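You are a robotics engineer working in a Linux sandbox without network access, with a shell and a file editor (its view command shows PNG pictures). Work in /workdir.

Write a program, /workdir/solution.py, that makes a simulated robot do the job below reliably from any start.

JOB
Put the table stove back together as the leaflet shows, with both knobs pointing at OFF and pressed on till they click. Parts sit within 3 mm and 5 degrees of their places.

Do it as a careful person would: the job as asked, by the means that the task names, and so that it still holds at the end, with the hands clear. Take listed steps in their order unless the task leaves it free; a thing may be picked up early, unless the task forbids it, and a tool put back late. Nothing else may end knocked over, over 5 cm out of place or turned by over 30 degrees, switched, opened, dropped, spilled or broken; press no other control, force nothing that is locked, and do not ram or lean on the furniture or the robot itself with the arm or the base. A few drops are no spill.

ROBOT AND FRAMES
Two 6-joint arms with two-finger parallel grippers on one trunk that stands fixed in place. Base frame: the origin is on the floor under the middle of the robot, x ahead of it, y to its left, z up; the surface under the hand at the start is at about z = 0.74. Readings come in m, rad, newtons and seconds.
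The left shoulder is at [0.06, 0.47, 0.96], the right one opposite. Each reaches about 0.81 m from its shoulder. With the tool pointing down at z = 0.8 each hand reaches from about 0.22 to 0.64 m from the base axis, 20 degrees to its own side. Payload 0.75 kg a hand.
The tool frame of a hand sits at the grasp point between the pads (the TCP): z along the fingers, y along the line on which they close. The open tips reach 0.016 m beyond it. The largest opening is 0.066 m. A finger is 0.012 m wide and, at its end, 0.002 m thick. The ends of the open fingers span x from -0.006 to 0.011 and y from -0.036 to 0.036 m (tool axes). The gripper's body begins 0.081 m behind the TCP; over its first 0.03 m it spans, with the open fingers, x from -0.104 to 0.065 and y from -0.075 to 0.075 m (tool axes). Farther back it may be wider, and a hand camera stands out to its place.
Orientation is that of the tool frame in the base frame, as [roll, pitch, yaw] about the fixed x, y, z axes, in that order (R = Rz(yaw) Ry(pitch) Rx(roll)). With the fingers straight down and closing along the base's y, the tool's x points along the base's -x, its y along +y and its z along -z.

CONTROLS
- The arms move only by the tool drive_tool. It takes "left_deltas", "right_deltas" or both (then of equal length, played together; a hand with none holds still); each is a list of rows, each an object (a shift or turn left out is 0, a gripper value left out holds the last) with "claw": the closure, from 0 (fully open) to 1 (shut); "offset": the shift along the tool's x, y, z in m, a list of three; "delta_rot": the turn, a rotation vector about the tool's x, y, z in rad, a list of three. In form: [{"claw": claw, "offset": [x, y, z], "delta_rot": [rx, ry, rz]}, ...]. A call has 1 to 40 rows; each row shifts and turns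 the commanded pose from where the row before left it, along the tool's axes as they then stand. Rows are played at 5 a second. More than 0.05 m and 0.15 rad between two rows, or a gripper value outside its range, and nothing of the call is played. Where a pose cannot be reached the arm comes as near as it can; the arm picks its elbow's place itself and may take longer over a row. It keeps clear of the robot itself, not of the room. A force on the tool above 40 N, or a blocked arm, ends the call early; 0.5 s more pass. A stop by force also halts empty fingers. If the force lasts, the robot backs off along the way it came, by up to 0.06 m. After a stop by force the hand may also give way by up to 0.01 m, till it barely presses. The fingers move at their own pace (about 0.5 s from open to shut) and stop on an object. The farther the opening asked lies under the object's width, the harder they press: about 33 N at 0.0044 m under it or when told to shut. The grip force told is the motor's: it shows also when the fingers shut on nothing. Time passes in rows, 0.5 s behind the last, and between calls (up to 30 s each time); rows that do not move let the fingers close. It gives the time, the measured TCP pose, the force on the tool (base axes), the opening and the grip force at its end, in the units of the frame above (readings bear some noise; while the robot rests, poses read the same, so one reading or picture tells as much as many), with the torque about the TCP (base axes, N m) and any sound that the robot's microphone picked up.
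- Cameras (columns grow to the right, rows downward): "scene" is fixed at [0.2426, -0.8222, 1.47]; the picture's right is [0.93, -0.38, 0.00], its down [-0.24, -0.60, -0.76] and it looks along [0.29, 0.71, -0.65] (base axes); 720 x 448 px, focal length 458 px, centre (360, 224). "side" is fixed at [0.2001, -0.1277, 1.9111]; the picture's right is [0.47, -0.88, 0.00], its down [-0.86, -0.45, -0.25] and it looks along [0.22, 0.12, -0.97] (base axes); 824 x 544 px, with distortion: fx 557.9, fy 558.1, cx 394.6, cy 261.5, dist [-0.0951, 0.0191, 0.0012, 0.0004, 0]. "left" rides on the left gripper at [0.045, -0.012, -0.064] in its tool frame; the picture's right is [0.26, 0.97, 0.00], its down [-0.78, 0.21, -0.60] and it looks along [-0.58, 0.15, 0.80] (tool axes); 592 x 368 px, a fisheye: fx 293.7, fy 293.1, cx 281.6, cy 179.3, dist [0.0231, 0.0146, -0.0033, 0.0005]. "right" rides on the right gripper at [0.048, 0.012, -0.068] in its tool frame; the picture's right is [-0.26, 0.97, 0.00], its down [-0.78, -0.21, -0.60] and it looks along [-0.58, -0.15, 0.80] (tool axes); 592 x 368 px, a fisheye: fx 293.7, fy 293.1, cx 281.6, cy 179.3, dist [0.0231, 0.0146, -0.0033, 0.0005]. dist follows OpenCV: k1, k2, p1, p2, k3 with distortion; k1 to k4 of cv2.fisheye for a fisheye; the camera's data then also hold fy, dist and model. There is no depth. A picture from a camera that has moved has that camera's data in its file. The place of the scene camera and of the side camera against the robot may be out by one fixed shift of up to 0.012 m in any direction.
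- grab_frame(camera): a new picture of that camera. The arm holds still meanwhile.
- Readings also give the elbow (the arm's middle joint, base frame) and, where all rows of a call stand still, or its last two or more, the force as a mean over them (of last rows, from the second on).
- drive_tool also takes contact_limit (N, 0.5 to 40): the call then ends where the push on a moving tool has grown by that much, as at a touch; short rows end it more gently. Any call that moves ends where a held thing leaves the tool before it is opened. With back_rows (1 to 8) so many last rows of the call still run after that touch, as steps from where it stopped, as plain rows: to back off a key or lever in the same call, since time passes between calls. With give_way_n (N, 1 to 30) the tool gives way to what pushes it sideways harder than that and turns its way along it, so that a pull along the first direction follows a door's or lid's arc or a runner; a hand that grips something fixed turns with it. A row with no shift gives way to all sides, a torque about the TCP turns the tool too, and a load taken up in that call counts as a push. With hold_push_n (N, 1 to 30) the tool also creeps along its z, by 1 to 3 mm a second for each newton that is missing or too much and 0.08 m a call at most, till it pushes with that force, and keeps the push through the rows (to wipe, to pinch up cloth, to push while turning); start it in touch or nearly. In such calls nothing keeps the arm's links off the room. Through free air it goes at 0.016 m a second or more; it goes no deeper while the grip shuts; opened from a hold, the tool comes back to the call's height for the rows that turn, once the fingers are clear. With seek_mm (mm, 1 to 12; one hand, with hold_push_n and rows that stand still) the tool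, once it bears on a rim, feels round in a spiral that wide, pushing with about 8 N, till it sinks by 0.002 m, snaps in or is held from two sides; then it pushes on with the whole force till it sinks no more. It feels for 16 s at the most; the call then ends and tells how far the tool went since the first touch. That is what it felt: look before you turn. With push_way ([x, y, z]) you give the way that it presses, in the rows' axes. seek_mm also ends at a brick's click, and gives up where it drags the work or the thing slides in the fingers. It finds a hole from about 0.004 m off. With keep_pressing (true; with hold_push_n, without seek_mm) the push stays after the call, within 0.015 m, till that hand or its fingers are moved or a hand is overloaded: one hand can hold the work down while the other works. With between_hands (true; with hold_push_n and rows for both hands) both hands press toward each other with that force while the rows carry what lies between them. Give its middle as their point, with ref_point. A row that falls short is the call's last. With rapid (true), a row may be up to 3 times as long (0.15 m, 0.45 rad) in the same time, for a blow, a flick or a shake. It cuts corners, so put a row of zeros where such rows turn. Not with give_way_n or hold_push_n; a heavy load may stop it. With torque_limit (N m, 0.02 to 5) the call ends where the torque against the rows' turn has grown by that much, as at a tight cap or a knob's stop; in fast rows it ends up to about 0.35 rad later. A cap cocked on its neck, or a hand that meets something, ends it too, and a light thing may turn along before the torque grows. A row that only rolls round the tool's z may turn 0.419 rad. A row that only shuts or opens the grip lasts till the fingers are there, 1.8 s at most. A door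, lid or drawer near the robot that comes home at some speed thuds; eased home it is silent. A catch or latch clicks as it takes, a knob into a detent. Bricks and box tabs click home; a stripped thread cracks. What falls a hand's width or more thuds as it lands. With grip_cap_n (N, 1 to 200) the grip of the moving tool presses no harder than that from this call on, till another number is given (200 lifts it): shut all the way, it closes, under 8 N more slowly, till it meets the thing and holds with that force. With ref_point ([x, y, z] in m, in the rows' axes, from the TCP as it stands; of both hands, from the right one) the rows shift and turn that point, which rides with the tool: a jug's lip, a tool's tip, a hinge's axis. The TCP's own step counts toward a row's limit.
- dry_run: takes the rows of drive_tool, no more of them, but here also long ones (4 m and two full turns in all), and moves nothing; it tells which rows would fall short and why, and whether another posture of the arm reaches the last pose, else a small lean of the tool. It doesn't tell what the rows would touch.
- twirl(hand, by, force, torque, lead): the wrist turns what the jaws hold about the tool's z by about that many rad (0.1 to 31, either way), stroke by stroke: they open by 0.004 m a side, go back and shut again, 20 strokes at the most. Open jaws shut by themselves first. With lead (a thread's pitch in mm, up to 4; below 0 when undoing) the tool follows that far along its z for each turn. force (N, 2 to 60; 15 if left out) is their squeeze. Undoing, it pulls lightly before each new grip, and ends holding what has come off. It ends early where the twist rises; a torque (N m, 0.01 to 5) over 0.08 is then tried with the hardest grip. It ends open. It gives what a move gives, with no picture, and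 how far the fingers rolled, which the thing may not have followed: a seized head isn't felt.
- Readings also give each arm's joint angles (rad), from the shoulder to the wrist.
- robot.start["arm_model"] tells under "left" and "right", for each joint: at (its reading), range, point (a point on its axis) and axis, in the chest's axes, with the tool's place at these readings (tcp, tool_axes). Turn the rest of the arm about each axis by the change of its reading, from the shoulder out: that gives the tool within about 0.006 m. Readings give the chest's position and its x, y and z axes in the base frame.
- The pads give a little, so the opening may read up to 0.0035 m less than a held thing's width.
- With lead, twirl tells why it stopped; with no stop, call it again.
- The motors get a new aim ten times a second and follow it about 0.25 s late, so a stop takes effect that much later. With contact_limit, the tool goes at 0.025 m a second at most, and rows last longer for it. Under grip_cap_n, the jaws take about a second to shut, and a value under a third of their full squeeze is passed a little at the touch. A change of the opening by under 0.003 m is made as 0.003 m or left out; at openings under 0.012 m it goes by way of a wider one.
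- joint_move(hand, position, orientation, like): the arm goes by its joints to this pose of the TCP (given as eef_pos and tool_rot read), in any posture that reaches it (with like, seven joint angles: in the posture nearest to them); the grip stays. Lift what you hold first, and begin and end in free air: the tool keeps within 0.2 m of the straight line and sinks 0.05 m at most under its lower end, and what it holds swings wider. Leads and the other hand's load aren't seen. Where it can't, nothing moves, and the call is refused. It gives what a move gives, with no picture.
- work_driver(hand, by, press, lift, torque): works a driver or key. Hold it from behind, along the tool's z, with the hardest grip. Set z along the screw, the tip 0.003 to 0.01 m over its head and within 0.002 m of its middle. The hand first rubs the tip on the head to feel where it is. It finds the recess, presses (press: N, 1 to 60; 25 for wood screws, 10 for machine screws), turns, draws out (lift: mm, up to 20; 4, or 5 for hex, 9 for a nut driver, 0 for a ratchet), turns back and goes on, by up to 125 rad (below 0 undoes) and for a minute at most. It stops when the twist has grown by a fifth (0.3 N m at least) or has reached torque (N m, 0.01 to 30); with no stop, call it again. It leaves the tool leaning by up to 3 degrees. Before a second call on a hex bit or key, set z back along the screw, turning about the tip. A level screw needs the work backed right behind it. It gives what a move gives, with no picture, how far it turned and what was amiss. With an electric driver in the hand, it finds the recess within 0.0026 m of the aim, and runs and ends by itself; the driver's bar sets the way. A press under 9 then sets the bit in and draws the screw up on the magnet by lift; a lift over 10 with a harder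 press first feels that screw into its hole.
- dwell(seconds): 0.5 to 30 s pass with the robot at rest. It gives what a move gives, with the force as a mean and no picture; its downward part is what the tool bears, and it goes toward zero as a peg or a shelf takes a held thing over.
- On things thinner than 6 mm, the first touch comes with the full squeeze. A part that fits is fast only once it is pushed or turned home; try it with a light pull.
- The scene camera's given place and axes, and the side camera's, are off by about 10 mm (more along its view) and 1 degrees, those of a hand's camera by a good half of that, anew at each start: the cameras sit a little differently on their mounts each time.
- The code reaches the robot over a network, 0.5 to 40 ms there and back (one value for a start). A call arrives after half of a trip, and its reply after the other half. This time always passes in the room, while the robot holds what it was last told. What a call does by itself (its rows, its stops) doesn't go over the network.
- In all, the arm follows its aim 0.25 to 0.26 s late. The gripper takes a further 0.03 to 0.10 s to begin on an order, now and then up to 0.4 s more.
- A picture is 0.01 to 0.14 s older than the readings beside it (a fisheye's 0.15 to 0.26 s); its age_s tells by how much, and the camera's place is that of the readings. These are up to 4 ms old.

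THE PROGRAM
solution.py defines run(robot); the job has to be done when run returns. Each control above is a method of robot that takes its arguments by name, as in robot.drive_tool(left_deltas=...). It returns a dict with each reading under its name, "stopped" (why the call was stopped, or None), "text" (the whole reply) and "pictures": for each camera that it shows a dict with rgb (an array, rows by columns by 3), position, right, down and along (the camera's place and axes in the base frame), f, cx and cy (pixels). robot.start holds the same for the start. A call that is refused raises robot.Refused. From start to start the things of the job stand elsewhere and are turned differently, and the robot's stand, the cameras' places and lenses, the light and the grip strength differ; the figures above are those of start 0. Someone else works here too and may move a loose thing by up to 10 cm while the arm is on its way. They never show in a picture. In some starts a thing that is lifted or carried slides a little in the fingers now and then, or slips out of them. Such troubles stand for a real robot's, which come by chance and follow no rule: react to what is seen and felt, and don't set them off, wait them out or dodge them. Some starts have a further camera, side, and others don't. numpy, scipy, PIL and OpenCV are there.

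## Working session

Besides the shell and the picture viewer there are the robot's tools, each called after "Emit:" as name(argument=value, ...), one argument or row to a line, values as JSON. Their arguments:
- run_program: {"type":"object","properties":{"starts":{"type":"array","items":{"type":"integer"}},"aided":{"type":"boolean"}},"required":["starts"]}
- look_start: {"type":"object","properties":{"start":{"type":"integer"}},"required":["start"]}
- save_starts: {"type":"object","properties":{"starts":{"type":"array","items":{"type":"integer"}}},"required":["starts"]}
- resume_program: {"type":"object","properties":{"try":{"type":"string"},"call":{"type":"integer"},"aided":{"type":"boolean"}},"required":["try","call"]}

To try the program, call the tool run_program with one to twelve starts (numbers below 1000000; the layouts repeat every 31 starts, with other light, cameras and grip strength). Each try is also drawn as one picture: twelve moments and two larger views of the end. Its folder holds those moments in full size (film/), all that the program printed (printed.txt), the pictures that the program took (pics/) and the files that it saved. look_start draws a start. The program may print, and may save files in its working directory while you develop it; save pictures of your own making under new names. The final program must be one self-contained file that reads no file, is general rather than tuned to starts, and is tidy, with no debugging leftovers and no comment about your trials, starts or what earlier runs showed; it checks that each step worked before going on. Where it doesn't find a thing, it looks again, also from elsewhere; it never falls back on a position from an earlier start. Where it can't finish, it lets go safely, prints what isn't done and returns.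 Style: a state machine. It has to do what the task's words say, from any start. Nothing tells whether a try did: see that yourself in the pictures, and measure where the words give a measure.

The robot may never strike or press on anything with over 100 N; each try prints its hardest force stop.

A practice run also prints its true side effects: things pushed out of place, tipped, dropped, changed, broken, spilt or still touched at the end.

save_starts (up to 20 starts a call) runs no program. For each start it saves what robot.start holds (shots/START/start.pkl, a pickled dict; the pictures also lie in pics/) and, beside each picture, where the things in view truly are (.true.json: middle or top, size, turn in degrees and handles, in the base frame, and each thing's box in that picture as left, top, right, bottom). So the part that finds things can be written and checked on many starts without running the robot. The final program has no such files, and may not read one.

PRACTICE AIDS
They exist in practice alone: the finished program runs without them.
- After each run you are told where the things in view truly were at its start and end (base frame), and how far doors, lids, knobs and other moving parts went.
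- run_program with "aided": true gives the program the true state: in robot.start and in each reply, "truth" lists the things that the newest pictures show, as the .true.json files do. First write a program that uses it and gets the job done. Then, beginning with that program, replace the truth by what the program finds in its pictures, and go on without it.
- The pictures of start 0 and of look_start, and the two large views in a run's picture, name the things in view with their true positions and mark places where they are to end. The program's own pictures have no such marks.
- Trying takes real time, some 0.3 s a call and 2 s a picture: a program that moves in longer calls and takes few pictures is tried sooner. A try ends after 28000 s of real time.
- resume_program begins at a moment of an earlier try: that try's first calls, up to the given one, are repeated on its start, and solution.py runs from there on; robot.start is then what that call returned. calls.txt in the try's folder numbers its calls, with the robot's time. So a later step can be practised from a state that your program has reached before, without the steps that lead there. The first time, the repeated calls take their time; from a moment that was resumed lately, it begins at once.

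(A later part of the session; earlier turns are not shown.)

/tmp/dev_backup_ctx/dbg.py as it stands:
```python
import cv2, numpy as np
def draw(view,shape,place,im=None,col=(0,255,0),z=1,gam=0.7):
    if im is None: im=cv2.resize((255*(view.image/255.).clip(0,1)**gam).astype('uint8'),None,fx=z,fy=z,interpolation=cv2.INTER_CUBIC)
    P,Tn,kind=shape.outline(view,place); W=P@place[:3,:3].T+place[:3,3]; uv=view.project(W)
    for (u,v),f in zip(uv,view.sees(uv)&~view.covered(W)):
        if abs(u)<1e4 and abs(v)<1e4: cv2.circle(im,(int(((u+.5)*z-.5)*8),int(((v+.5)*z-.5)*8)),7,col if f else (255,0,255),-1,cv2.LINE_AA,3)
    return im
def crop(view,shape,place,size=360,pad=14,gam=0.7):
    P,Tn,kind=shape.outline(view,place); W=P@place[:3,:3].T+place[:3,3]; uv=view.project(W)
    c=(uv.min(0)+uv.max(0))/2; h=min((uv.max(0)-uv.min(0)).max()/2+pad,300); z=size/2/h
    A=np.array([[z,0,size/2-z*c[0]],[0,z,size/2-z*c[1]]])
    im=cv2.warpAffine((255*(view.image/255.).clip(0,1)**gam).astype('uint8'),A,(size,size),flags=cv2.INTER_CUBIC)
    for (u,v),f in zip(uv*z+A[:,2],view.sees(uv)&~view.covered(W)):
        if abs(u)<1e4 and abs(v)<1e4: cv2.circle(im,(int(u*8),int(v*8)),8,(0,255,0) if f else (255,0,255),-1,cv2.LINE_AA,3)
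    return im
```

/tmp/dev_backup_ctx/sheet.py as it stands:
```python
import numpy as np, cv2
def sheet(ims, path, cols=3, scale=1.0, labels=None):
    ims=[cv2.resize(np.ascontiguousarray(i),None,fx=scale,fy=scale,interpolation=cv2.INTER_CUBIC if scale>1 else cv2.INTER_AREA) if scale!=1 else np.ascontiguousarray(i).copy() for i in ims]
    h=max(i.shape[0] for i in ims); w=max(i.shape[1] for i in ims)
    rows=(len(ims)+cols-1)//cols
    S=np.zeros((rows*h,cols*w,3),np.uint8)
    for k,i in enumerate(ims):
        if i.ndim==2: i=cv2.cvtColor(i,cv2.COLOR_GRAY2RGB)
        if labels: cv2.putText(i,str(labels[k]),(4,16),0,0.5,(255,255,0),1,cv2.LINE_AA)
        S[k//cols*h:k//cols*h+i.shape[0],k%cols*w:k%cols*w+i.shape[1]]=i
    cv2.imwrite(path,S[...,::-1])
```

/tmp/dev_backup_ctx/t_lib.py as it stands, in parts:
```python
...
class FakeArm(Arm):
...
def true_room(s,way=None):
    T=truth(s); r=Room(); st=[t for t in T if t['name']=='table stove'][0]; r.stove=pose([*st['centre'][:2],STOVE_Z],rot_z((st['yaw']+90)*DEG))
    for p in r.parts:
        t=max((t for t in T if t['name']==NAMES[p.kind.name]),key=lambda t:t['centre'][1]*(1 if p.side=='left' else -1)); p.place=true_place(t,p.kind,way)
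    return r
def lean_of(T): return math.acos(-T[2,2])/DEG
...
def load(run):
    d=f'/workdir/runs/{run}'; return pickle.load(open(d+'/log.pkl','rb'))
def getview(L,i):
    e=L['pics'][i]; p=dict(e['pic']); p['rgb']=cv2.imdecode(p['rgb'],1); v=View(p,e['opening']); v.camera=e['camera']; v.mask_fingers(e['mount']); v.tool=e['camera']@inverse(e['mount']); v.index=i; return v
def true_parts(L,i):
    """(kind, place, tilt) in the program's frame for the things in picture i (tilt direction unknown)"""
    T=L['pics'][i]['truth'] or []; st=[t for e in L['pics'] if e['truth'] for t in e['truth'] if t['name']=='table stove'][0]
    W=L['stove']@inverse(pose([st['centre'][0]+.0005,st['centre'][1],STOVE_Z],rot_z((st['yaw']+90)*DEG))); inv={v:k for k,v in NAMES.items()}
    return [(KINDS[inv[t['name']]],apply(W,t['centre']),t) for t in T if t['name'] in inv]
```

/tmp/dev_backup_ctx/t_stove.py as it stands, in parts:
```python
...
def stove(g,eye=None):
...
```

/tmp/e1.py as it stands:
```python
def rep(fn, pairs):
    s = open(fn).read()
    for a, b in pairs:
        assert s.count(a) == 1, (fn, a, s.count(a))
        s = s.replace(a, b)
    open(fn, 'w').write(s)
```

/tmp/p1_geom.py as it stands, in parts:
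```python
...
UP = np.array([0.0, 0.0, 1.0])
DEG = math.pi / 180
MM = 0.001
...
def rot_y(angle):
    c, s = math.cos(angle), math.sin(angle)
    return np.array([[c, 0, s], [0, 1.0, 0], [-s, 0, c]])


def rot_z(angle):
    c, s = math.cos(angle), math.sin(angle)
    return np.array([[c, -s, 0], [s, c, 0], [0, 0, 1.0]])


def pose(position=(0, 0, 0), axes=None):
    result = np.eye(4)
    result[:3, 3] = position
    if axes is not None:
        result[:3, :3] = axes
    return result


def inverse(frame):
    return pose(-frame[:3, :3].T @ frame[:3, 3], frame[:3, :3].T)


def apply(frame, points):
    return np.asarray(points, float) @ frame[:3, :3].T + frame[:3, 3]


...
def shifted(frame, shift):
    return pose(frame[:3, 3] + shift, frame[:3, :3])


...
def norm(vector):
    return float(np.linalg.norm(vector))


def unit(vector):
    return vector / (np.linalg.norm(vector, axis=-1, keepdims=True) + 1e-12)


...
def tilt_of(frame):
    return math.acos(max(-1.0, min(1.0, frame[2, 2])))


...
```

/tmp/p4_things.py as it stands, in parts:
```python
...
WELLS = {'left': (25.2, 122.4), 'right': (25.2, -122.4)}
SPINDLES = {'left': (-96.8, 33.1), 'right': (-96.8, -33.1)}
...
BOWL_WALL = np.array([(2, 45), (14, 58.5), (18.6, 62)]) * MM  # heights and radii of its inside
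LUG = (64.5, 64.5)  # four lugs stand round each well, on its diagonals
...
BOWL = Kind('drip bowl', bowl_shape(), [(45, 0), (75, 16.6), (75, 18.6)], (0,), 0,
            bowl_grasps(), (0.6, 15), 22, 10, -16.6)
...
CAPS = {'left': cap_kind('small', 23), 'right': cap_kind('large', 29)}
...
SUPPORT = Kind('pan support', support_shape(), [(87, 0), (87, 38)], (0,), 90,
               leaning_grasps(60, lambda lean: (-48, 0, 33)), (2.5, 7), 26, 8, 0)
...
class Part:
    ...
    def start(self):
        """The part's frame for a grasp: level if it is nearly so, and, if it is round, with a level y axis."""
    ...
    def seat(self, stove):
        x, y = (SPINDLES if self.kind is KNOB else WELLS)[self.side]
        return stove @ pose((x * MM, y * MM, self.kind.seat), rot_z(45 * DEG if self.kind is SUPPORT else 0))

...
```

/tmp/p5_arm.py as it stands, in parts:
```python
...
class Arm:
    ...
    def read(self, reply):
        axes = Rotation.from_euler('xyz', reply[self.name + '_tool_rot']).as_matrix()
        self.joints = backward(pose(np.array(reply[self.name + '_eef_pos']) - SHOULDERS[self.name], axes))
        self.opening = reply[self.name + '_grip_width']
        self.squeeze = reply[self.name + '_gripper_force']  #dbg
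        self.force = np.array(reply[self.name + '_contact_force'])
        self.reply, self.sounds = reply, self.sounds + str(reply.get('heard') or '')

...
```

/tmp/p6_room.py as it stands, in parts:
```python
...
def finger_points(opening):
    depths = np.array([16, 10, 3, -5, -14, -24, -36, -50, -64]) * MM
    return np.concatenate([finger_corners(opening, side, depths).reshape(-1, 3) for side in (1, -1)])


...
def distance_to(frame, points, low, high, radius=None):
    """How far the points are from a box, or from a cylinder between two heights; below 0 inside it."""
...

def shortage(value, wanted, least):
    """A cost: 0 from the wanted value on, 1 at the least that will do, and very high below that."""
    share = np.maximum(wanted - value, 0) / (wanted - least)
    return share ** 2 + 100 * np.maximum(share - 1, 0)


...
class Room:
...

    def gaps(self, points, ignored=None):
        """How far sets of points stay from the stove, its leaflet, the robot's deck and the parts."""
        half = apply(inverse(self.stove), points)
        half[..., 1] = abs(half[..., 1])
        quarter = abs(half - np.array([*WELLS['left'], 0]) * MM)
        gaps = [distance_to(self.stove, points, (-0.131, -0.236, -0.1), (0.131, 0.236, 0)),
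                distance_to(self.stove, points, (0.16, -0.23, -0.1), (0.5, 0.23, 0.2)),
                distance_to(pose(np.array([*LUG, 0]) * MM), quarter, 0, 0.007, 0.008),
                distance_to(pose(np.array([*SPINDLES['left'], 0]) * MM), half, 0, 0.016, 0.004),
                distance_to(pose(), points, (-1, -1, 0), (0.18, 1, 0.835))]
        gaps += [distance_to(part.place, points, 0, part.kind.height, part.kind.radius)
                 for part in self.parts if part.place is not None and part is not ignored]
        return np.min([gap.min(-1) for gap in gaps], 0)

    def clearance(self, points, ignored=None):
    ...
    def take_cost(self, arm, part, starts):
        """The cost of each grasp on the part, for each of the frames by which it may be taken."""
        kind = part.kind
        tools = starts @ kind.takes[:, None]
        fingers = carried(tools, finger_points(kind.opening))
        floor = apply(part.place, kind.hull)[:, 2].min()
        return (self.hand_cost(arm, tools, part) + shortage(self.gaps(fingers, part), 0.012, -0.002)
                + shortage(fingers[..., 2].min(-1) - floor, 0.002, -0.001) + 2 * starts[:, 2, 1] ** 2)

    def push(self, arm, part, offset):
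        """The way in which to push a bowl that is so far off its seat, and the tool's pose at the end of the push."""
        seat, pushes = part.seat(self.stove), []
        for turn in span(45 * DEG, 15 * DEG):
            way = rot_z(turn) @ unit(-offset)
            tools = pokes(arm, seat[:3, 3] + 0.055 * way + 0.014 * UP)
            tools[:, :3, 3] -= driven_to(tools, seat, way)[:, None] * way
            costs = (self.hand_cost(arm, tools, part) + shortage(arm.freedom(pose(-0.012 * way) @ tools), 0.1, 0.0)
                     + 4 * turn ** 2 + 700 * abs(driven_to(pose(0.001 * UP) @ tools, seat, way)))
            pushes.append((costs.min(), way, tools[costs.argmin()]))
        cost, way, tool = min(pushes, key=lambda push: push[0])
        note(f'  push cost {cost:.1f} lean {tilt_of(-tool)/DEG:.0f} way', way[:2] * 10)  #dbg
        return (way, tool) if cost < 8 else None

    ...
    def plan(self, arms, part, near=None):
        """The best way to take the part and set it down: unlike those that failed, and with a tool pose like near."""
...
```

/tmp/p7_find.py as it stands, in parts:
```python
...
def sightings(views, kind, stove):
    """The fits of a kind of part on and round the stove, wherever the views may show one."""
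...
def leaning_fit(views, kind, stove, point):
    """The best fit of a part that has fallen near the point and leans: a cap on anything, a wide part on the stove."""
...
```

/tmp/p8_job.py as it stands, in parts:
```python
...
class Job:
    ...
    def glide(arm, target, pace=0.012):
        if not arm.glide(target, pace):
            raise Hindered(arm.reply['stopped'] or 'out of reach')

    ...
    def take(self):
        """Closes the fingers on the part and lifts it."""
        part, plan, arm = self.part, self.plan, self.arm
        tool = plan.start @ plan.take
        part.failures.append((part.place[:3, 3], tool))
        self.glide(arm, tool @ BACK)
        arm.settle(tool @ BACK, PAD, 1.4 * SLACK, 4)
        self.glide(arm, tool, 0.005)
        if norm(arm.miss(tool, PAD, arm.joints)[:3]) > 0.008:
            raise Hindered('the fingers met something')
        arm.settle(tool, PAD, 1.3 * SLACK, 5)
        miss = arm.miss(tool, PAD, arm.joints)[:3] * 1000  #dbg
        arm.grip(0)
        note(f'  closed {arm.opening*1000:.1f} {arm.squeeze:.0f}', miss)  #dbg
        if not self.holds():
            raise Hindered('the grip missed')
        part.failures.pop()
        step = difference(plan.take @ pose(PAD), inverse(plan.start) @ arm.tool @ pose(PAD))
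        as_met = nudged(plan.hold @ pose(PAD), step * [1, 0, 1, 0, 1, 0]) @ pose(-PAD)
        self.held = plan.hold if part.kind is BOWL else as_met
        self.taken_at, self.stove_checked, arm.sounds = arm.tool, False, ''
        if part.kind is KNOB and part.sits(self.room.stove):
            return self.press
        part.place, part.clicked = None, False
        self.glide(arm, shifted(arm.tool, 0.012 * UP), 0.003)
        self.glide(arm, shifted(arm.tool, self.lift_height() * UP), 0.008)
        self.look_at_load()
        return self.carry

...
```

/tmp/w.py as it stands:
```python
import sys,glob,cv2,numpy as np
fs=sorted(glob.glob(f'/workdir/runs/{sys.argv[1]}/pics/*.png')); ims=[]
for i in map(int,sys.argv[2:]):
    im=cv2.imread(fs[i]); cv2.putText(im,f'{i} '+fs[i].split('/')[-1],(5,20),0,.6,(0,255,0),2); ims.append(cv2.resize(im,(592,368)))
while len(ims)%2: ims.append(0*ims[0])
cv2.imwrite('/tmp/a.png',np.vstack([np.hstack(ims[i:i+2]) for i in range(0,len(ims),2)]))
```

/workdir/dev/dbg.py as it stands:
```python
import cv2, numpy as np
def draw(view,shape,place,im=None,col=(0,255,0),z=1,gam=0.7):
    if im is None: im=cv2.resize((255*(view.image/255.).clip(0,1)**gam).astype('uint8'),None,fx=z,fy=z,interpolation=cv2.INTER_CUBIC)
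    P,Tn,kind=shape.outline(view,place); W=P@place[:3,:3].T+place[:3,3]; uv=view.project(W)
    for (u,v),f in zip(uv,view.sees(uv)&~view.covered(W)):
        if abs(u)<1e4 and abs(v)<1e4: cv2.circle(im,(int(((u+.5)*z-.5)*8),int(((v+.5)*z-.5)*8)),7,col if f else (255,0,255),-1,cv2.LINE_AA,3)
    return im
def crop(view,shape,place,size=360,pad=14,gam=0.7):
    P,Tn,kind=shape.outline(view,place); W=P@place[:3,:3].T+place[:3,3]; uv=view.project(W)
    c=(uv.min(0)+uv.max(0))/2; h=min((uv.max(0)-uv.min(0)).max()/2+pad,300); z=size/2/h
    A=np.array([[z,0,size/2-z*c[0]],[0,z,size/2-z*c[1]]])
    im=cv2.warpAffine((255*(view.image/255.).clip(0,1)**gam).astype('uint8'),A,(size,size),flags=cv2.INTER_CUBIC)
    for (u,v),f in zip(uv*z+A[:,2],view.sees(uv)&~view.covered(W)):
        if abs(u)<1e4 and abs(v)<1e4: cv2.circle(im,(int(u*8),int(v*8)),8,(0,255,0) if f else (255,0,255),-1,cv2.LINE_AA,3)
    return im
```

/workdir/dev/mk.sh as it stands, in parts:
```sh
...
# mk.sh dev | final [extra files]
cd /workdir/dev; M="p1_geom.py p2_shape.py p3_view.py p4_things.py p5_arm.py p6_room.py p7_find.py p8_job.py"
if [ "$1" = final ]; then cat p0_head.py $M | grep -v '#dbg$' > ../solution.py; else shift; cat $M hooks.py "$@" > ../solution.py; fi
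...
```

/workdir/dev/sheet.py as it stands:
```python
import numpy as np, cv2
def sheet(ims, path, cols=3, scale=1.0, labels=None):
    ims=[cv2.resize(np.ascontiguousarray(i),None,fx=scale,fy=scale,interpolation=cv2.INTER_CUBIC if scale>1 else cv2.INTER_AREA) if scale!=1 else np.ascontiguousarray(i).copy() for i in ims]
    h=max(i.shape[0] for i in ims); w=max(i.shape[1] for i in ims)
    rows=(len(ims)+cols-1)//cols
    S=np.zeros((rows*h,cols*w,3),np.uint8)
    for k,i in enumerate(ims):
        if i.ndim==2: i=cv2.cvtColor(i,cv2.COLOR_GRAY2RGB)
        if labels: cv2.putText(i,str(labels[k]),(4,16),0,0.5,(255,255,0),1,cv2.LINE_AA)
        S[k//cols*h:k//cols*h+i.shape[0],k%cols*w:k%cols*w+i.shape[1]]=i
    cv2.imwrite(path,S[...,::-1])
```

View /tmp/a.png

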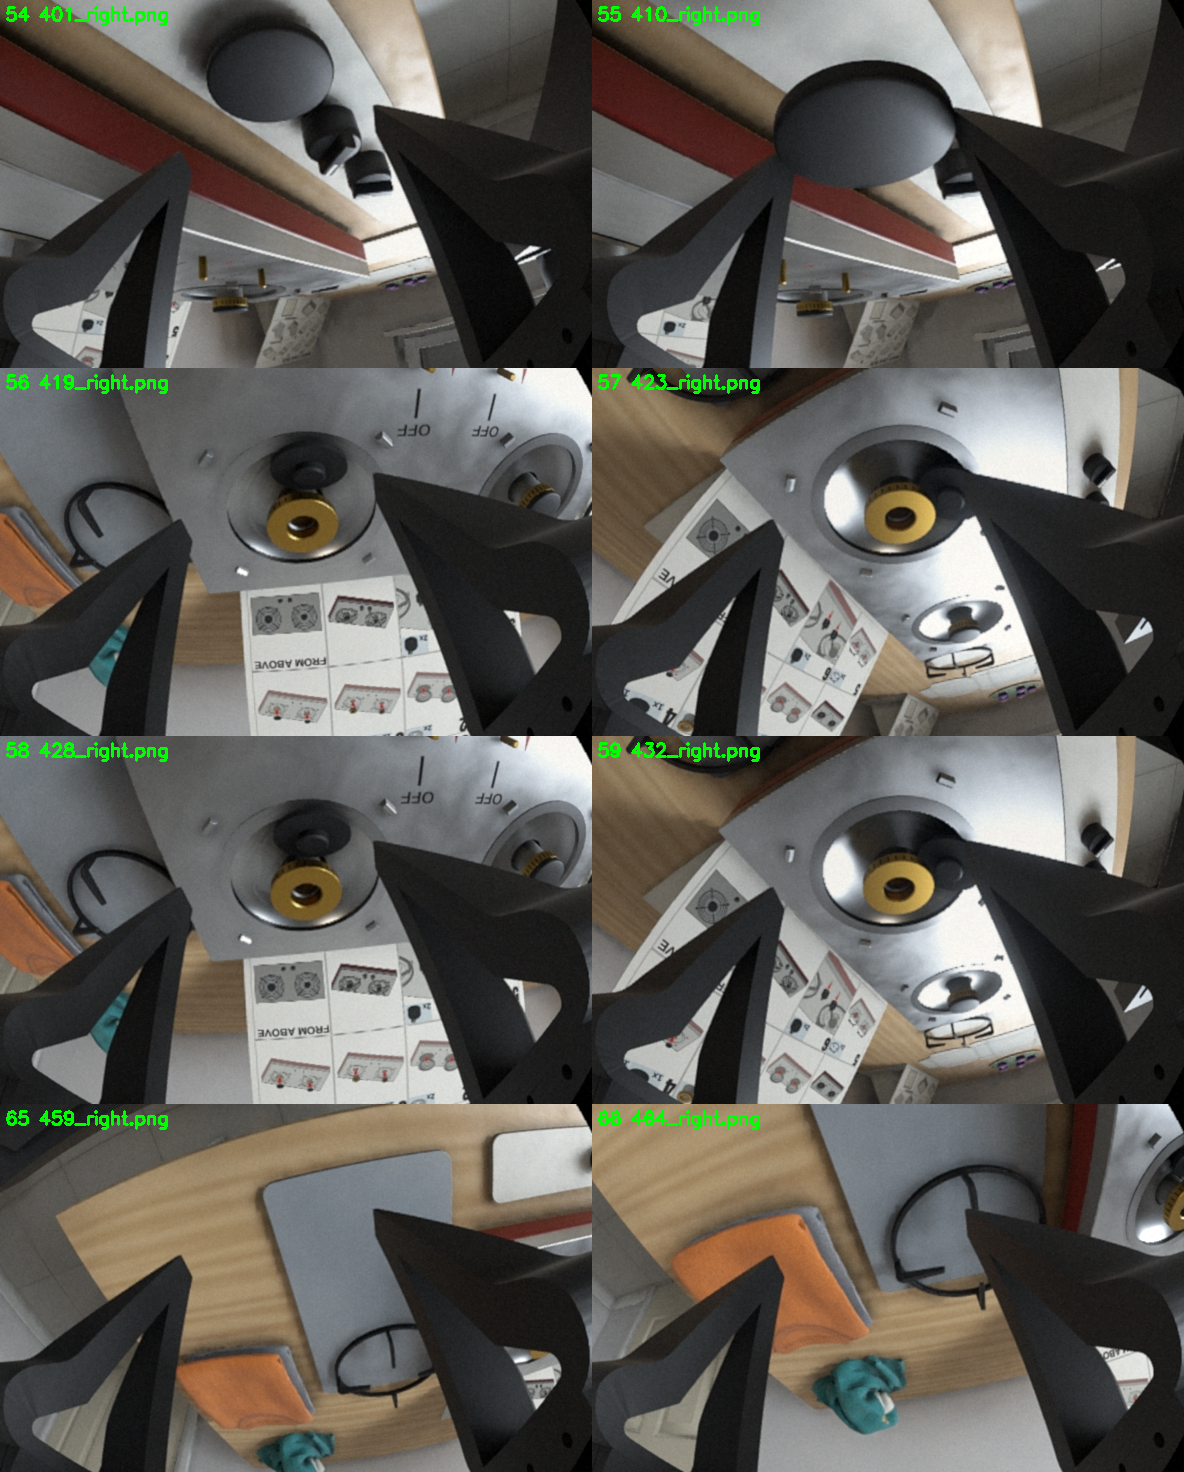

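```bash
cd /workdir/runs; ls 045_start140/pics/*.png | xargs -n1 basename | cat -n | sed -n '54,72p' | tr '\n' ' '; python /tmp/w.py 045_start140 58 59 60 61 62 63;  grep grab 045_start140/calls.txt | sed -n '52,62p' | tr '\n' ';'
```

```text
    54	384_left.png     55	393_left.png     56	397_left.png     57	412_left.png     58	419_right.png     59	432_right.png     60	439_right.png     61	443_right.png     62	451_left.png     63	456_left.png     64	460_left.png     65	468_right.png     66	472_right.png     67	476_right.png     68	480_right.png     69	484_right.png     70	488_right.png     71	493_right.png     72	500_left.png 356 555.6 s grab_frame;370 571.5 s grab_frame;377 586.9 s grab_frame;389 603.2 s grab_frame;396 613.2 s grab_frame;400 620.0 s grab_frame;407 638.7 s grab_frame;412 643.8 s grab_frame;416 650.1 s grab_frame;423 666.7 s grab_frame;427 672.1 s grab_frame;
```

View /tmp/a.png

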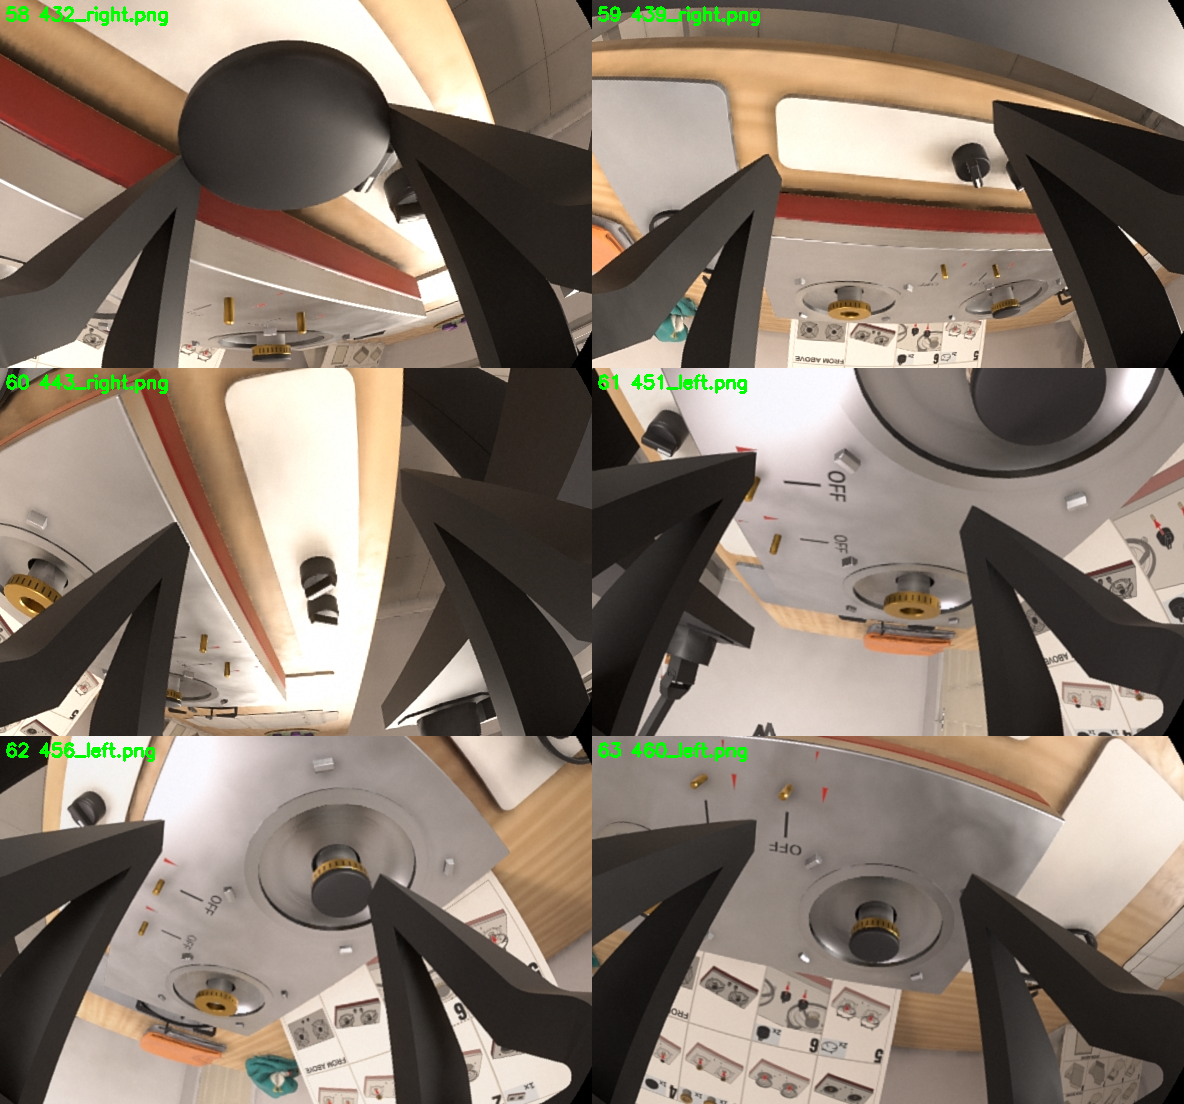

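```bash
cd /workdir/dev; export OMP_NUM_THREADS=1; cat > t_cb.py <<'E'
from t_lib import *
for d in sorted(glob.glob('/workdir/runs/0[2-4]*/log.pkl')):
    run=d.split('/')[-2]
    if not run[:3] in ('033','040','035','036'): continue
    L=load(run); seen={}
    for i,e in enumerate(L['pics']):
        if not e['truth'] or i<20: continue
        try: T=true_parts(L,i)
        except Exception: break
        for k,c,t in T:
            p=apply(inverse(L['stove']),c)*1000
            for side,w in WELLS.items():
                r=norm(p[:2]-w)
                if k.family in('cap','burner','knob') and 12<r<75 and p[2]<14: seen.setdefault((k.name,side,round(r),round(p[2]),t['tilt'],round(math.atan2(p[1]-w[1],p[0]-w[0])/DEG)),[]).append(i)
    for k,v in seen.items(): print(run,k,v[:8])
E
python t_cb.py; cat x7.py
```

```text
040_start0 ('large burner', 'right', 21, 6, 58, 151) [93, 94, 95]
040_start0 ('small cap', 'left', 32, -2, 64, -149) [101, 102, 103, 104, 105, 106, 107, 108]
040_start0 ('small cap', 'left', 32, -3, 64, -149) [223]
040_start13 ('large burner', 'right', 22, 5, 59, 179) [51, 52, 53]
040_start13 ('small cap', 'left', 42, -4, 14, -150) [59, 60, 61, 62, 63, 64, 65, 66]
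040_start13 ('small cap', 'left', 42, -4, 14, -149) [86, 87, 88, 89, 90, 91, 92, 93]
040_start3 ('large burner', 'right', 32, 6, 0, -163) [44, 45, 46]
040_start5 ('small burner', 'left', 26, 6, 0, -177) [40, 41, 42]
040_start7 ('small burner', 'left', 36, 11, 58, -171) [40, 41, 42]
040_start7 ('small cap', 'left', 38, -2, 162, -166) [59, 60, 61, 62, 63, 64, 65, 66]
040_start7 ('large cap', 'right', 52, 10, 20, -128) [85, 86, 87]
040_start7 ('small cap', 'left', 38, -2, 162, -167) [185, 186, 187, 188, 189, 190, 191, 192]

# test: let every part fall once somewhere on its way
_carry, _choose, _run = Job.carry, Job.choose, run
DROPPED, LOST = {}, []
def carry(self):
    if self.part in DROPPED or self.part.kind.family not in WHICH: return _carry(self)
    rng = np.random.default_rng(int(abs(self.arm.tool[0, 3]) * 1e7)); share = rng.uniform(0.1, 1)
    kind, plan, arm = self.part.kind, self.plan, self.arm
    tool = plan.goal @ (plan.give if kind is BOWL else self.held)
    lowest = apply(tool @ inverse(self.held), kind.hull)[:, 2].min()
    route = self.room.route(arm, shifted(tool, (plan.mouth + 0.018 - lowest) * UP), apply(inverse(self.held), kind.hull))
    if route is None: return _carry(self)
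    stops = [arm.joints, *route]
    lengths = np.array([norm((arm.tool_at(a) - arm.tool_at(b))[:3, 3]) for a, b in zip(stops, stops[1:])]); left = share * lengths.sum()
    for a, b, l in zip(stops, stops[1:], lengths):
        if l > 0.004: arm.sweep(a + min(left / l, 1) * (b - a))
        left -= l
        if left <= 0: break
    at = apply(inverse(self.room.stove) @ arm.tool @ inverse(self.held), kind.middle) * 1000
    DROPPED[self.part] = at; note(f'  DROP {self.part} share {share:.2f} at', at)
    arm.grip(min(arm.opening + (0.04 if kind is BOWL else 0.012), 0.066))
    if kind is BOWL: arm.glide(shifted(arm.tool @ pose([0, 0, -0.03]), 0.02 * UP), 0.02)
    self.robot.dwell(seconds=1.5); arm.grip(0)
    r = self.robot.grab_frame(camera='scene'); p = r['pictures']['scene']
    cv2.imwrite(f'drop_{len(DROPPED)}.png', p['rgb'][..., ::-1])
    ts = [t for t in r.get('truth') or [] if t['name'] == NAMES.get(kind.name, kind.name)]
    note('  FELL', [(np.rint(apply(inverse(self.room.stove), t['centre']) * 1000).tolist(), t['tilt']) for t in ts])
    raise Hindered('test drop')
Job.carry = carry
def choose(self):
    parts = self.room.parts
    for k, p in enumerate(parts):
        if not p.seated and (p.tries >= 5 or p.kind.family == 'cap' and parts[k - 2] in LOST):
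            note(f'  LOST {p}'); LOST.append(p); p.seated = p.centred = p.clicked = True; p.place = p.seat(self.room.stove)
    for p in parts[:2]: p.centred = True
    if all(p.seated for p in parts): return self.finish
    return _choose(self)
Job.choose = choose
WHICH = ('bowl', 'burner', 'cap', 'support', 'knob')
def run(robot):
    global print
    say, print = print, lambda *a: None
    _run(robot)
    say('lost', [str(p) for p in LOST])
```

```bash
cd /workdir/dev; export OMP_NUM_THREADS=1; cat > t_cb2.py <<'E'
from t_lib import *
import t_lib; t_lib.note=lambda *a,**k:None
ims=[]
for run,side,n0 in (('040_start0','left',101),('040_start13','left',59),('040_start7','left',59),('040_start7','right',85)):
  L=load(run); kind=CAPS[side]; stove=L['pics'][n0]['stove']; c,t=[(c,t) for k,c,t in true_parts(L,n0) if k is kind][0]
  print(run,apply(inverse(stove),c)*1000,t['tilt'],[l for l in L['lines'] if any(f' p{i} ' in l for i in range(n0,n0+4))][:9])
  views=[getview(L,i) for i in (n0,n0+1)]
  fm=lambda f:(round(float(f.score),2),round(f.quality,2),round(norm(apply(f.place,kind.middle)-c)*1000),round(tilt_of(f.place)/DEG))
  F=sightings(views,kind,stove); f=leaning_fit(views,kind,stove,c-[.02,0,0])
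  print('  ',[fm(f) for f in F],fm(f))
  for v in views: ims.append(crop(v,kind.shape,f.place,300,25))
cv2.imwrite('/tmp/a.png',np.vstack([np.hstack(ims[i:i+4]) for i in range(0,len(ims),4)])[...,::-1])
E
python t_cb2.py | cut -c1-700; cat dbg.py
```

```text
040_start0 [ -2.5 106.   -2. ] 64 ['  882 p103   adopt left small cap s0.54 q0.69/36 at [ -46.7 -105.4    9.9] tilt 24', '  882 p103 approach left small cap', '  882 p103   plan left cost 2.30 lean 33>55 final True', '  891 p104   pre left small cap s0.05 q0.18/13 at [ -39.  -114.3    8.9] tilt 34 moved [ 7.7 -8.9 -1.1]', '  891 p104 choose left small cap', '  891 p104 find left small cap']
   [(0.42, 0.51, 172, 8), (0.42, 0.51, 180, 8)] (0.32, 0.36, 27, 82)
040_start13 [-11.5 101.   -4. ] 14 ['  660 p61   adopt left small cap s0.57 q0.63/94 at [-13.5 101.1  -2.7] tilt 15', '  660 p61 approach left small cap', '  660 p61   NO PLAN', '  660 p61 choose left small cap', '  660 p61 find left small cap']
   [(0.51, 0.56, 1, 13), (0.52, 0.57, 1, 14)] (0.52, 0.57, 1, 14)
040_start7 [-11.5 113.   -2. ] 162 ['  664 p62   adopt left small cap s0.54 q0.68/54 at [-61.9 110.5  16.2] tilt 31', '  664 p62 approach left small cap', '  664 p62   plan left cost 0.71 lean 1>30 final True']
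   [(0.32, 0.37, 18, 15), (0.47, 0.51, 7, 13)] (0.32, 0.39, 47, 67)
040_start7 [  -6.5 -163.    10. ] 20 ['  848 p86   adopt right large cap s0.72 q0.79/115 at [  -6.1 -163.     9.6] tilt 19', '  848 p86 approach right large cap', '  848 p86   plan right cost 0.53 lean 34>15 final True', '  856 p87   pre right large cap s0.65 q0.79/55 at [  -6.3 -163.2    9.6] tilt 20 moved [-0.2 -0.3  0. ]', '  856 p87   spigot 0.69', '  856 p87   plan right cost 0.55 lean 35>15 final True', '  856 p87 take right large cap', '  865 p87   closed 56.9 33 [0.  0.6 0.8]', '  869 p88   load w 56.9 q0.64/37 [-0.1  0.3  0.4 -5.  -4.9]  TRUE [0.6 0.8 0.6] tilt 19 yaw 30 z 32']
   [(0.72, 0.79, 1, 19), (0.47, 0.57, 249, 20)] (0.71, 0.79, 1, 19)
import cv2, numpy as np
def draw(view,shape,place,im=None,col=(0,255,0),z=1,gam=0.7):
    if im is None: im=cv2.resize((255*(view.image/255.).clip(0,1)**gam).astype('uint8'),None,fx=z,fy=z,interpolation=cv2.INTER_CUBIC)
    P,Tn,kind=shape.outline(view,place); W=P@place[:3,:3].T+place[:3,3]; uv=view.project(W)
    for (u,v),f in zip(uv,view.sees(uv)&~view.covered(W)):
        if abs(u)<1e4 and abs(v)<1e4: cv2.circle(im,(int(((u+.5)*z-.5)*8),int(((v+.5)*z-.5)*8)),7,col if f else (255,0,255),-1,cv2.LINE_AA,3)
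    return im
def crop(view,shape,place,size=360,pad=14,gam=0.7):
    P,Tn,kind=shape.outline(view,place); W=P@place[:3,:3].T+place[:3,3]; uv=view.project(W)
    c=(uv.min(0)+uv.max(0))/2; h=min((uv.max(0)-uv.min(0)).max()/2+pad,300); z=size/2/h
    A=np.array([[z,0,size/2-z*c[0]],[0,z,size/2-z*c[1]]])
    im=cv2.warpAffine((255*(view.image/255.).clip(0,1)**gam).astype('uint8'),A,(size,size),flags=cv2.INTER_CUBIC)
    for (u,v),f in zip(uv*z+A[:,2],view.sees(uv)&~view.covered(W)):
        if abs(u)<1e4 and abs(v)<1e4: cv2.circle(im,(int(u*8),int(v*8)),8,(0,255,0) if f else (255,0,255),-1,cv2.LINE_AA,3)
    return im
```

View /tmp/a.png

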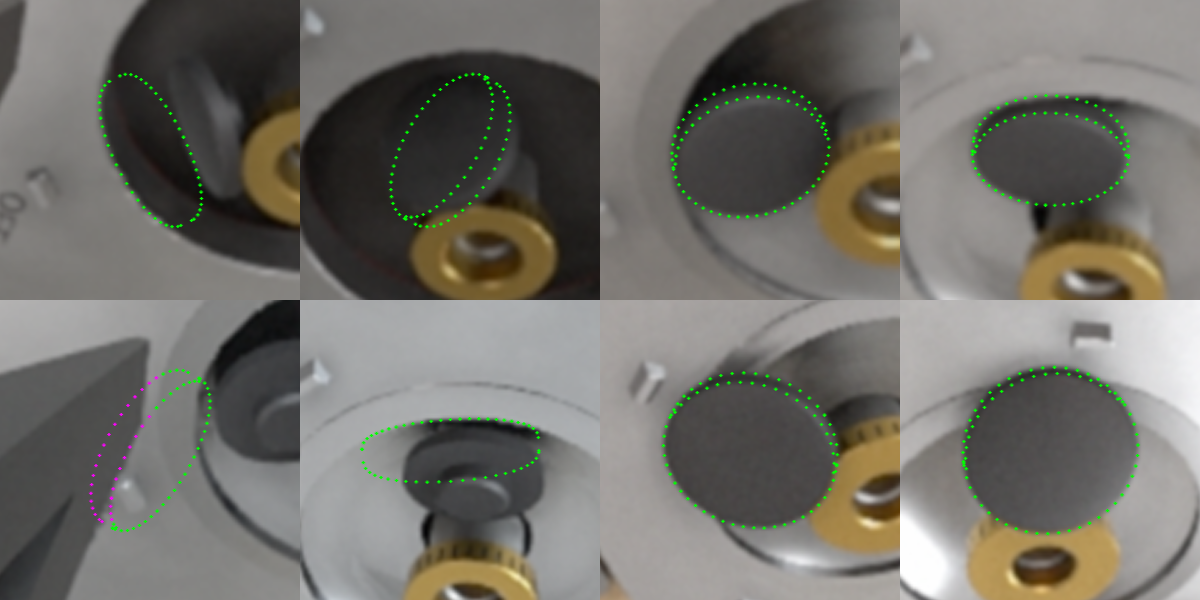

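```bash
cd /workdir/dev; export OMP_NUM_THREADS=1; python - <<'E'
exec(open('/tmp/e1.py').read())
rep('p6_room.py',[
('''    def gaps(self, points, ignored=None):
        """How far sets of points stay from the stove, its leaflet, the robot's deck and the parts."""
        half = apply(inverse(self.stove), points)
        half[..., 1] = abs(half[..., 1])
        quarter = abs(half - np.array([*WELLS['left'], 0]) * MM)
        gaps = [distance_to(self.stove, points, (-0.131, -0.236, -0.1), (0.131, 0.236, 0)),
                distance_to(self.stove, points, (0.16, -0.23, -0.1), (0.5, 0.23, 0.2)),
                distance_to(pose(np.array([*LUG, 0]) * MM), quarter, 0, 0.007, 0.008),
                distance_to(pose(np.array([*SPINDLES['left'], 0]) * MM), half, 0, 0.016, 0.004),
                distance_to(pose(), points, (-1, -1, 0), (0.18, 1, 0.835))]
        gaps += [distance_to(part.place, points, 0, part.kind.height, part.kind.radius)
                 for part in self.parts if part.place is not None and part is not ignored]
        return np.min([gap.min(-1) for gap in gaps], 0)
''','''    def gaps(self, points, ignored=None, into_wells=False):
        """How far sets of points stay from the stove, its leaflet, the robot's deck and the parts."""
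        half = apply(inverse(self.stove), points)
        half[..., 1] = abs(half[..., 1])
        from_well = half - np.array([*WELLS['left'], 0]) * MM
        hollow = room_in_bowl(from_well - BOWL.seat * UP) if into_wells else -math.inf
        gaps = [np.maximum(distance_to(self.stove, points, (-0.131, -0.236, -0.1), (0.131, 0.236, 0)), hollow),
                distance_to(self.stove, points, (0.16, -0.23, -0.1), (0.5, 0.23, 0.2)),
                distance_to(pose(np.array([*LUG, 0]) * MM), abs(from_well), 0, 0.007, 0.008),
                distance_to(pose(np.array([*SPINDLES['left'], 0]) * MM), half, 0, 0.016, 0.004),
                distance_to(pose(), points, (-1, -1, 0), (0.18, 1, 0.835))]
        for part in self.parts:
            if part.place is not None and part is not ignored:
                gap = distance_to(part.place, points, 0, part.kind.height, part.kind.radius)
                gaps.append(np.maximum(gap, hollow) if part.kind is BOWL and part.seated else gap)
        return np.min([gap.min(-1) for gap in gaps], 0)
'''),
('''def shortage(value''','''def room_in_bowl(points):
    """How far points in a seated bowl's frame are from its floor, its wall and the jet in its middle."""
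    (floor, narrow), (height, wide), _ = BOWL_WALL
    slope = math.atan2(height - floor, wide - narrow)
    above, out = points[..., 2] - floor, np.hypot(points[..., 0], points[..., 1])
    return np.min([above, above * math.cos(slope) - (out - narrow) * math.sin(slope), out - 0.01], 0)


def shortage(value'''),
("shortage(self.gaps(fingers, part), 0.012, -0.002)","shortage(self.gaps(fingers, part, True), 0.012, -0.002)"),
('''    def push(self, arm, part, offset):''','''    def way_out(self, part):
        """The first shift of a part in hand: up, and, where it has fallen into a bowl, from under the burner's head."""
        for burner in self.parts:
            if burner.seated and burner.kind.family == 'burner' and part.kind is not SUPPORT:
                apart = (apply(part.place, part.kind.middle) - burner.place[:3, 3]) * [1, 1, 0]
                under = burner.kind.radius + part.kind.radius + 0.003 - norm(apart)
                if 0 < under < 0.02:
                    return 0.012 * UP + under * unit(apart)
        return 0.012 * UP

    def push(self, arm, part, offset):'''),
])
rep('p8_job.py',[
('''        part.place, part.clicked = None, False
        self.glide(arm, shifted(arm.tool, 0.012 * UP), 0.003)
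''','''        way_out, part.place, part.clicked = self.room.way_out(part), None, False
        self.glide(arm, shifted(arm.tool, way_out), 0.003)
''')])
E
cat > t_cb3.py <<'E'
from t_lib import *
arms=[FakeArm('left'),FakeArm('right')]
def inbowl(r,side,kind,h,rad,z,tilt):
    ax=rot_z(h+math.pi)@rot_y((tilt if tilt<90 else tilt-180)*DEG if tilt<90 else (180-tilt)*DEG)@(np.eye(3) if tilt<90 else rot_y(math.pi))
    c=np.array([*WELLS[side],z])*MM+rad*MM*rot_z(h)[:,0]
    return r.stove@pose(c-ax@kind.middle,ax)
if len(sys.argv)>1: CAPS['left'].opening=float(sys.argv[1])*MM
for s in (13,10,26,22):
  for side,cases in (('left',((42,-4,14),(38,-2,162))),('right',((46,3,155),(49,5,22)))):
   for case in cases:
    r=true_room(s); kind=CAPS[side]; part=[p for p in r.parts if p.kind is kind][0]
    for p in r.parts[:4+(side=='right')]: p.place=p.seat(r.stove); p.seated=True
    o=f'{s} {side} {case}'
    for h in range(90,450,45):
        part.place=inbowl(r,side,kind,h*DEG,*case)
        pl=r.plan(arms,part)
        o+=' | NO' if pl is None else f' | {pl.cost:.1f}{pl.arm.name[0]} {lean_of(pl.start@pl.take):.0f} g{r.gaps(apply(pl.start@pl.take,finger_points(kind.opening)),part,True)*1000:.0f}'
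    print(o,r.way_out(part)*1000,flush=True)
E
python t_cb3.py; python t_cb3.py 57 | grep left
```

```text
13 left (42, -4, 14) | 1.1l 17 g-0 | 1.0l 11 g1 | 1.1l 11 g1 | 1.2l 17 g-0 | 1.5l 33 g-1 | 0.9l 34 g2 | 1.0l 34 g2 | 1.7l 21 g-0 [ 4.9  4.9 12. ]
13 left (38, -2, 162) | 2.6l 32 g-0 | 2.4l 27 g-0 | 2.5l 32 g-0 | 3.5l 32 g-2 | 4.8l 38 g1 | 4.4l 38 g1 | 4.3l 38 g1 | 6.7l 13 g-2 [ 7.8  7.8 12. ]
13 right (46, 3, 155) | 4.1r 19 g2 | 2.2r 30 g3 | 2.1r 30 g3 | 2.2r 30 g3 | 2.1r 30 g3 | 2.5r 34 g2 | 5.1r 40 g-0 | 5.4r 35 g-0 [10.6 10.6 12. ]
13 right (49, 5, 22) | 1.3r 42 g4 | 0.7r 15 g7 | 0.5r 12 g7 | 0.5r 12 g7 | 0.6r 15 g7 | 1.3r 22 g2 | 1.0r 37 g5 | 0.9r 37 g5 [ 8.5  8.5 12. ]
10 left (42, -4, 14) | 6.0l 50 g-1 | 4.9l 46 g0 | 5.5l 48 g-2 | NO | NO | NO | NO | NO [ 4.9  4.9 12. ]
10 left (38, -2, 162) | NO | 3.9l 42 g-2 | NO | NO | NO | NO | NO | NO [ 7.8  7.8 12. ]
10 right (46, 3, 155) | NO | 2.2r 30 g3 | 2.2r 30 g3 | 2.1r 30 g3 | 2.3r 30 g3 | NO | 5.9r 45 g-0 | 5.9r 45 g-0 [10.6 10.6 12. ]
10 right (49, 5, 22) | NO | 1.0r 23 g8 | 0.7r 21 g7 | 0.7r 21 g7 | 1.0r 23 g8 | NO | 1.7r 52 g5 | 1.7r 52 g5 [ 8.5  8.5 12. ]
26 left (42, -4, 14) | 1.0l 6 g0 | 0.9l 1 g0 | 0.9l 1 g0 | 1.0l 10 g-0 | 0.9l 29 g2 | 0.8l 34 g2 | 0.8l 29 g2 | 1.0l 10 g-0 [ 4.9  4.9 12. ]
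26 left (38, -2, 162) | 2.5l 32 g-0 | 2.4l 27 g-0 | 2.5l 32 g-0 | 2.8l 27 g-2 | 4.7l 38 g1 | 4.9l 33 g1 | 4.6l 38 g1 | 5.3l 38 g1 [ 7.8  7.8 12. ]
26 right (46, 3, 155) | 2.6r 26 g2 | 2.2r 30 g3 | 2.2r 26 g3 | 2.2r 30 g3 | 2.2r 26 g3 | 2.4r 34 g2 | 5.1r 16 g0 | 4.7r 14 g3 [10.6 10.6 12. ]
26 right (49, 5, 22) | 0.6r 32 g5 | 0.5r 7 g7 | 0.4r 7 g7 | 0.4r 7 g7 | 0.4r 7 g7 | 0.6r 9 g7 | 0.5r 32 g5 | 0.5r 27 g6 [ 8.5  8.5 12. ]
22 left (42, -4, 14) | 0.9l 9 g-0 | 0.8l 4 g0 | 0.8l 9 g-0 | 0.8l 19 g1 | 0.8l 24 g1 | 0.9l 34 g2 | 0.8l 24 g1 | 0.9l 34 g2 [ 4.9  4.9 12. ]
22 left (38, -2, 162) | 2.5l 32 g-0 | 2.5l 27 g-0 | 2.5l 27 g-0 | 2.5l 32 g-0 | 3.2l 22 g-2 | 5.0l 33 g1 | 4.8l 38 g1 | 4.7l 38 g1 [ 7.8  7.8 12. ]
22 right (46, 3, 155) | 2.6l 30 g3 | 2.4r 34 g2 | 2.1r 30 g3 | 2.2r 30 g3 | 2.1r 30 g3 | 2.5r 34 g2 | 5.1r 40 g-0 | 3.4l 38 g2 [10.6 10.6 12. ]
22 right (49, 5, 22) | 1.2l 23 g8 | 1.3l 19 g6 | 0.6r 19 g8 | 0.7r 16 g7 | 0.6r 19 g8 | 1.4r 22 g2 | 1.5r 47 g4 | 1.2r 42 g5 [ 8.5  8.5 12. ]
Still running in the background as job /tmp/bash_jobs.1000/3c5dc1267b87 (pid 14300).
```

```bash
tail -n 8 /tmp/bash_jobs.1000/3c5dc1267b87/stdout
```

```text
13 left (42, -4, 14) | 1.1l 16 g1 | 0.8l 11 g2 | 0.9l 11 g2 | 1.3l 17 g-1 | 1.2l 33 g1 | 0.7l 34 g4 | 0.9l 34 g4 | 1.8l 21 g-1 [ 4.9  4.9 12. ]
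13 left (38, -2, 162) | 2.4l 32 g2 | 2.2l 27 g1 | 2.2l 32 g2 | 2.7l 29 g-1 | 4.6l 38 g3 | 4.2l 38 g3 | 4.1l 38 g3 | 3.9l 30 g-2 [ 7.8  7.8 12. ]
10 left (42, -4, 14) | 6.1l 50 g-1 | 4.8l 46 g1 | 5.4l 48 g-1 | NO | NO | NO | NO | NO [ 4.9  4.9 12. ]
10 left (38, -2, 162) | NO | 3.7l 42 g-0 | 4.2l 45 g-1 | NO | NO | NO | NO | NO [ 7.8  7.8 12. ]
26 left (42, -4, 14) | 0.8l 6 g2 | 0.7l 1 g2 | 0.7l 1 g2 | 1.0l 7 g1 | 0.7l 29 g3 | 0.6l 34 g4 | 0.6l 29 g3 | 1.0l 34 g3 [ 4.9  4.9 12. ]
26 left (38, -2, 162) | 2.3l 32 g2 | 2.2l 27 g1 | 2.3l 32 g2 | 2.5l 27 g0 | 4.1l 13 g-2 | 4.7l 33 g2 | 4.4l 38 g3 | 3.0l 30 g-2 [ 7.8  7.8 12. ]
22 left (42, -4, 14) | 0.7l 9 g2 | 0.6l 4 g2 | 0.6l 9 g2 | 0.7l 19 g2 | 0.6l 19 g2 | 0.7l 34 g4 | 0.6l 24 g3 | 0.7l 14 g2 [ 4.9  4.9 12. ]
22 left (38, -2, 162) | 2.2l 32 g2 | 2.3l 27 g1 | 2.2l 27 g1 | 2.2l 32 g2 | 2.7l 29 g-1 | 4.3l 13 g-2 | 4.6l 38 g3 | 2.9l 30 g-2 [ 7.8  7.8 12. ]
```

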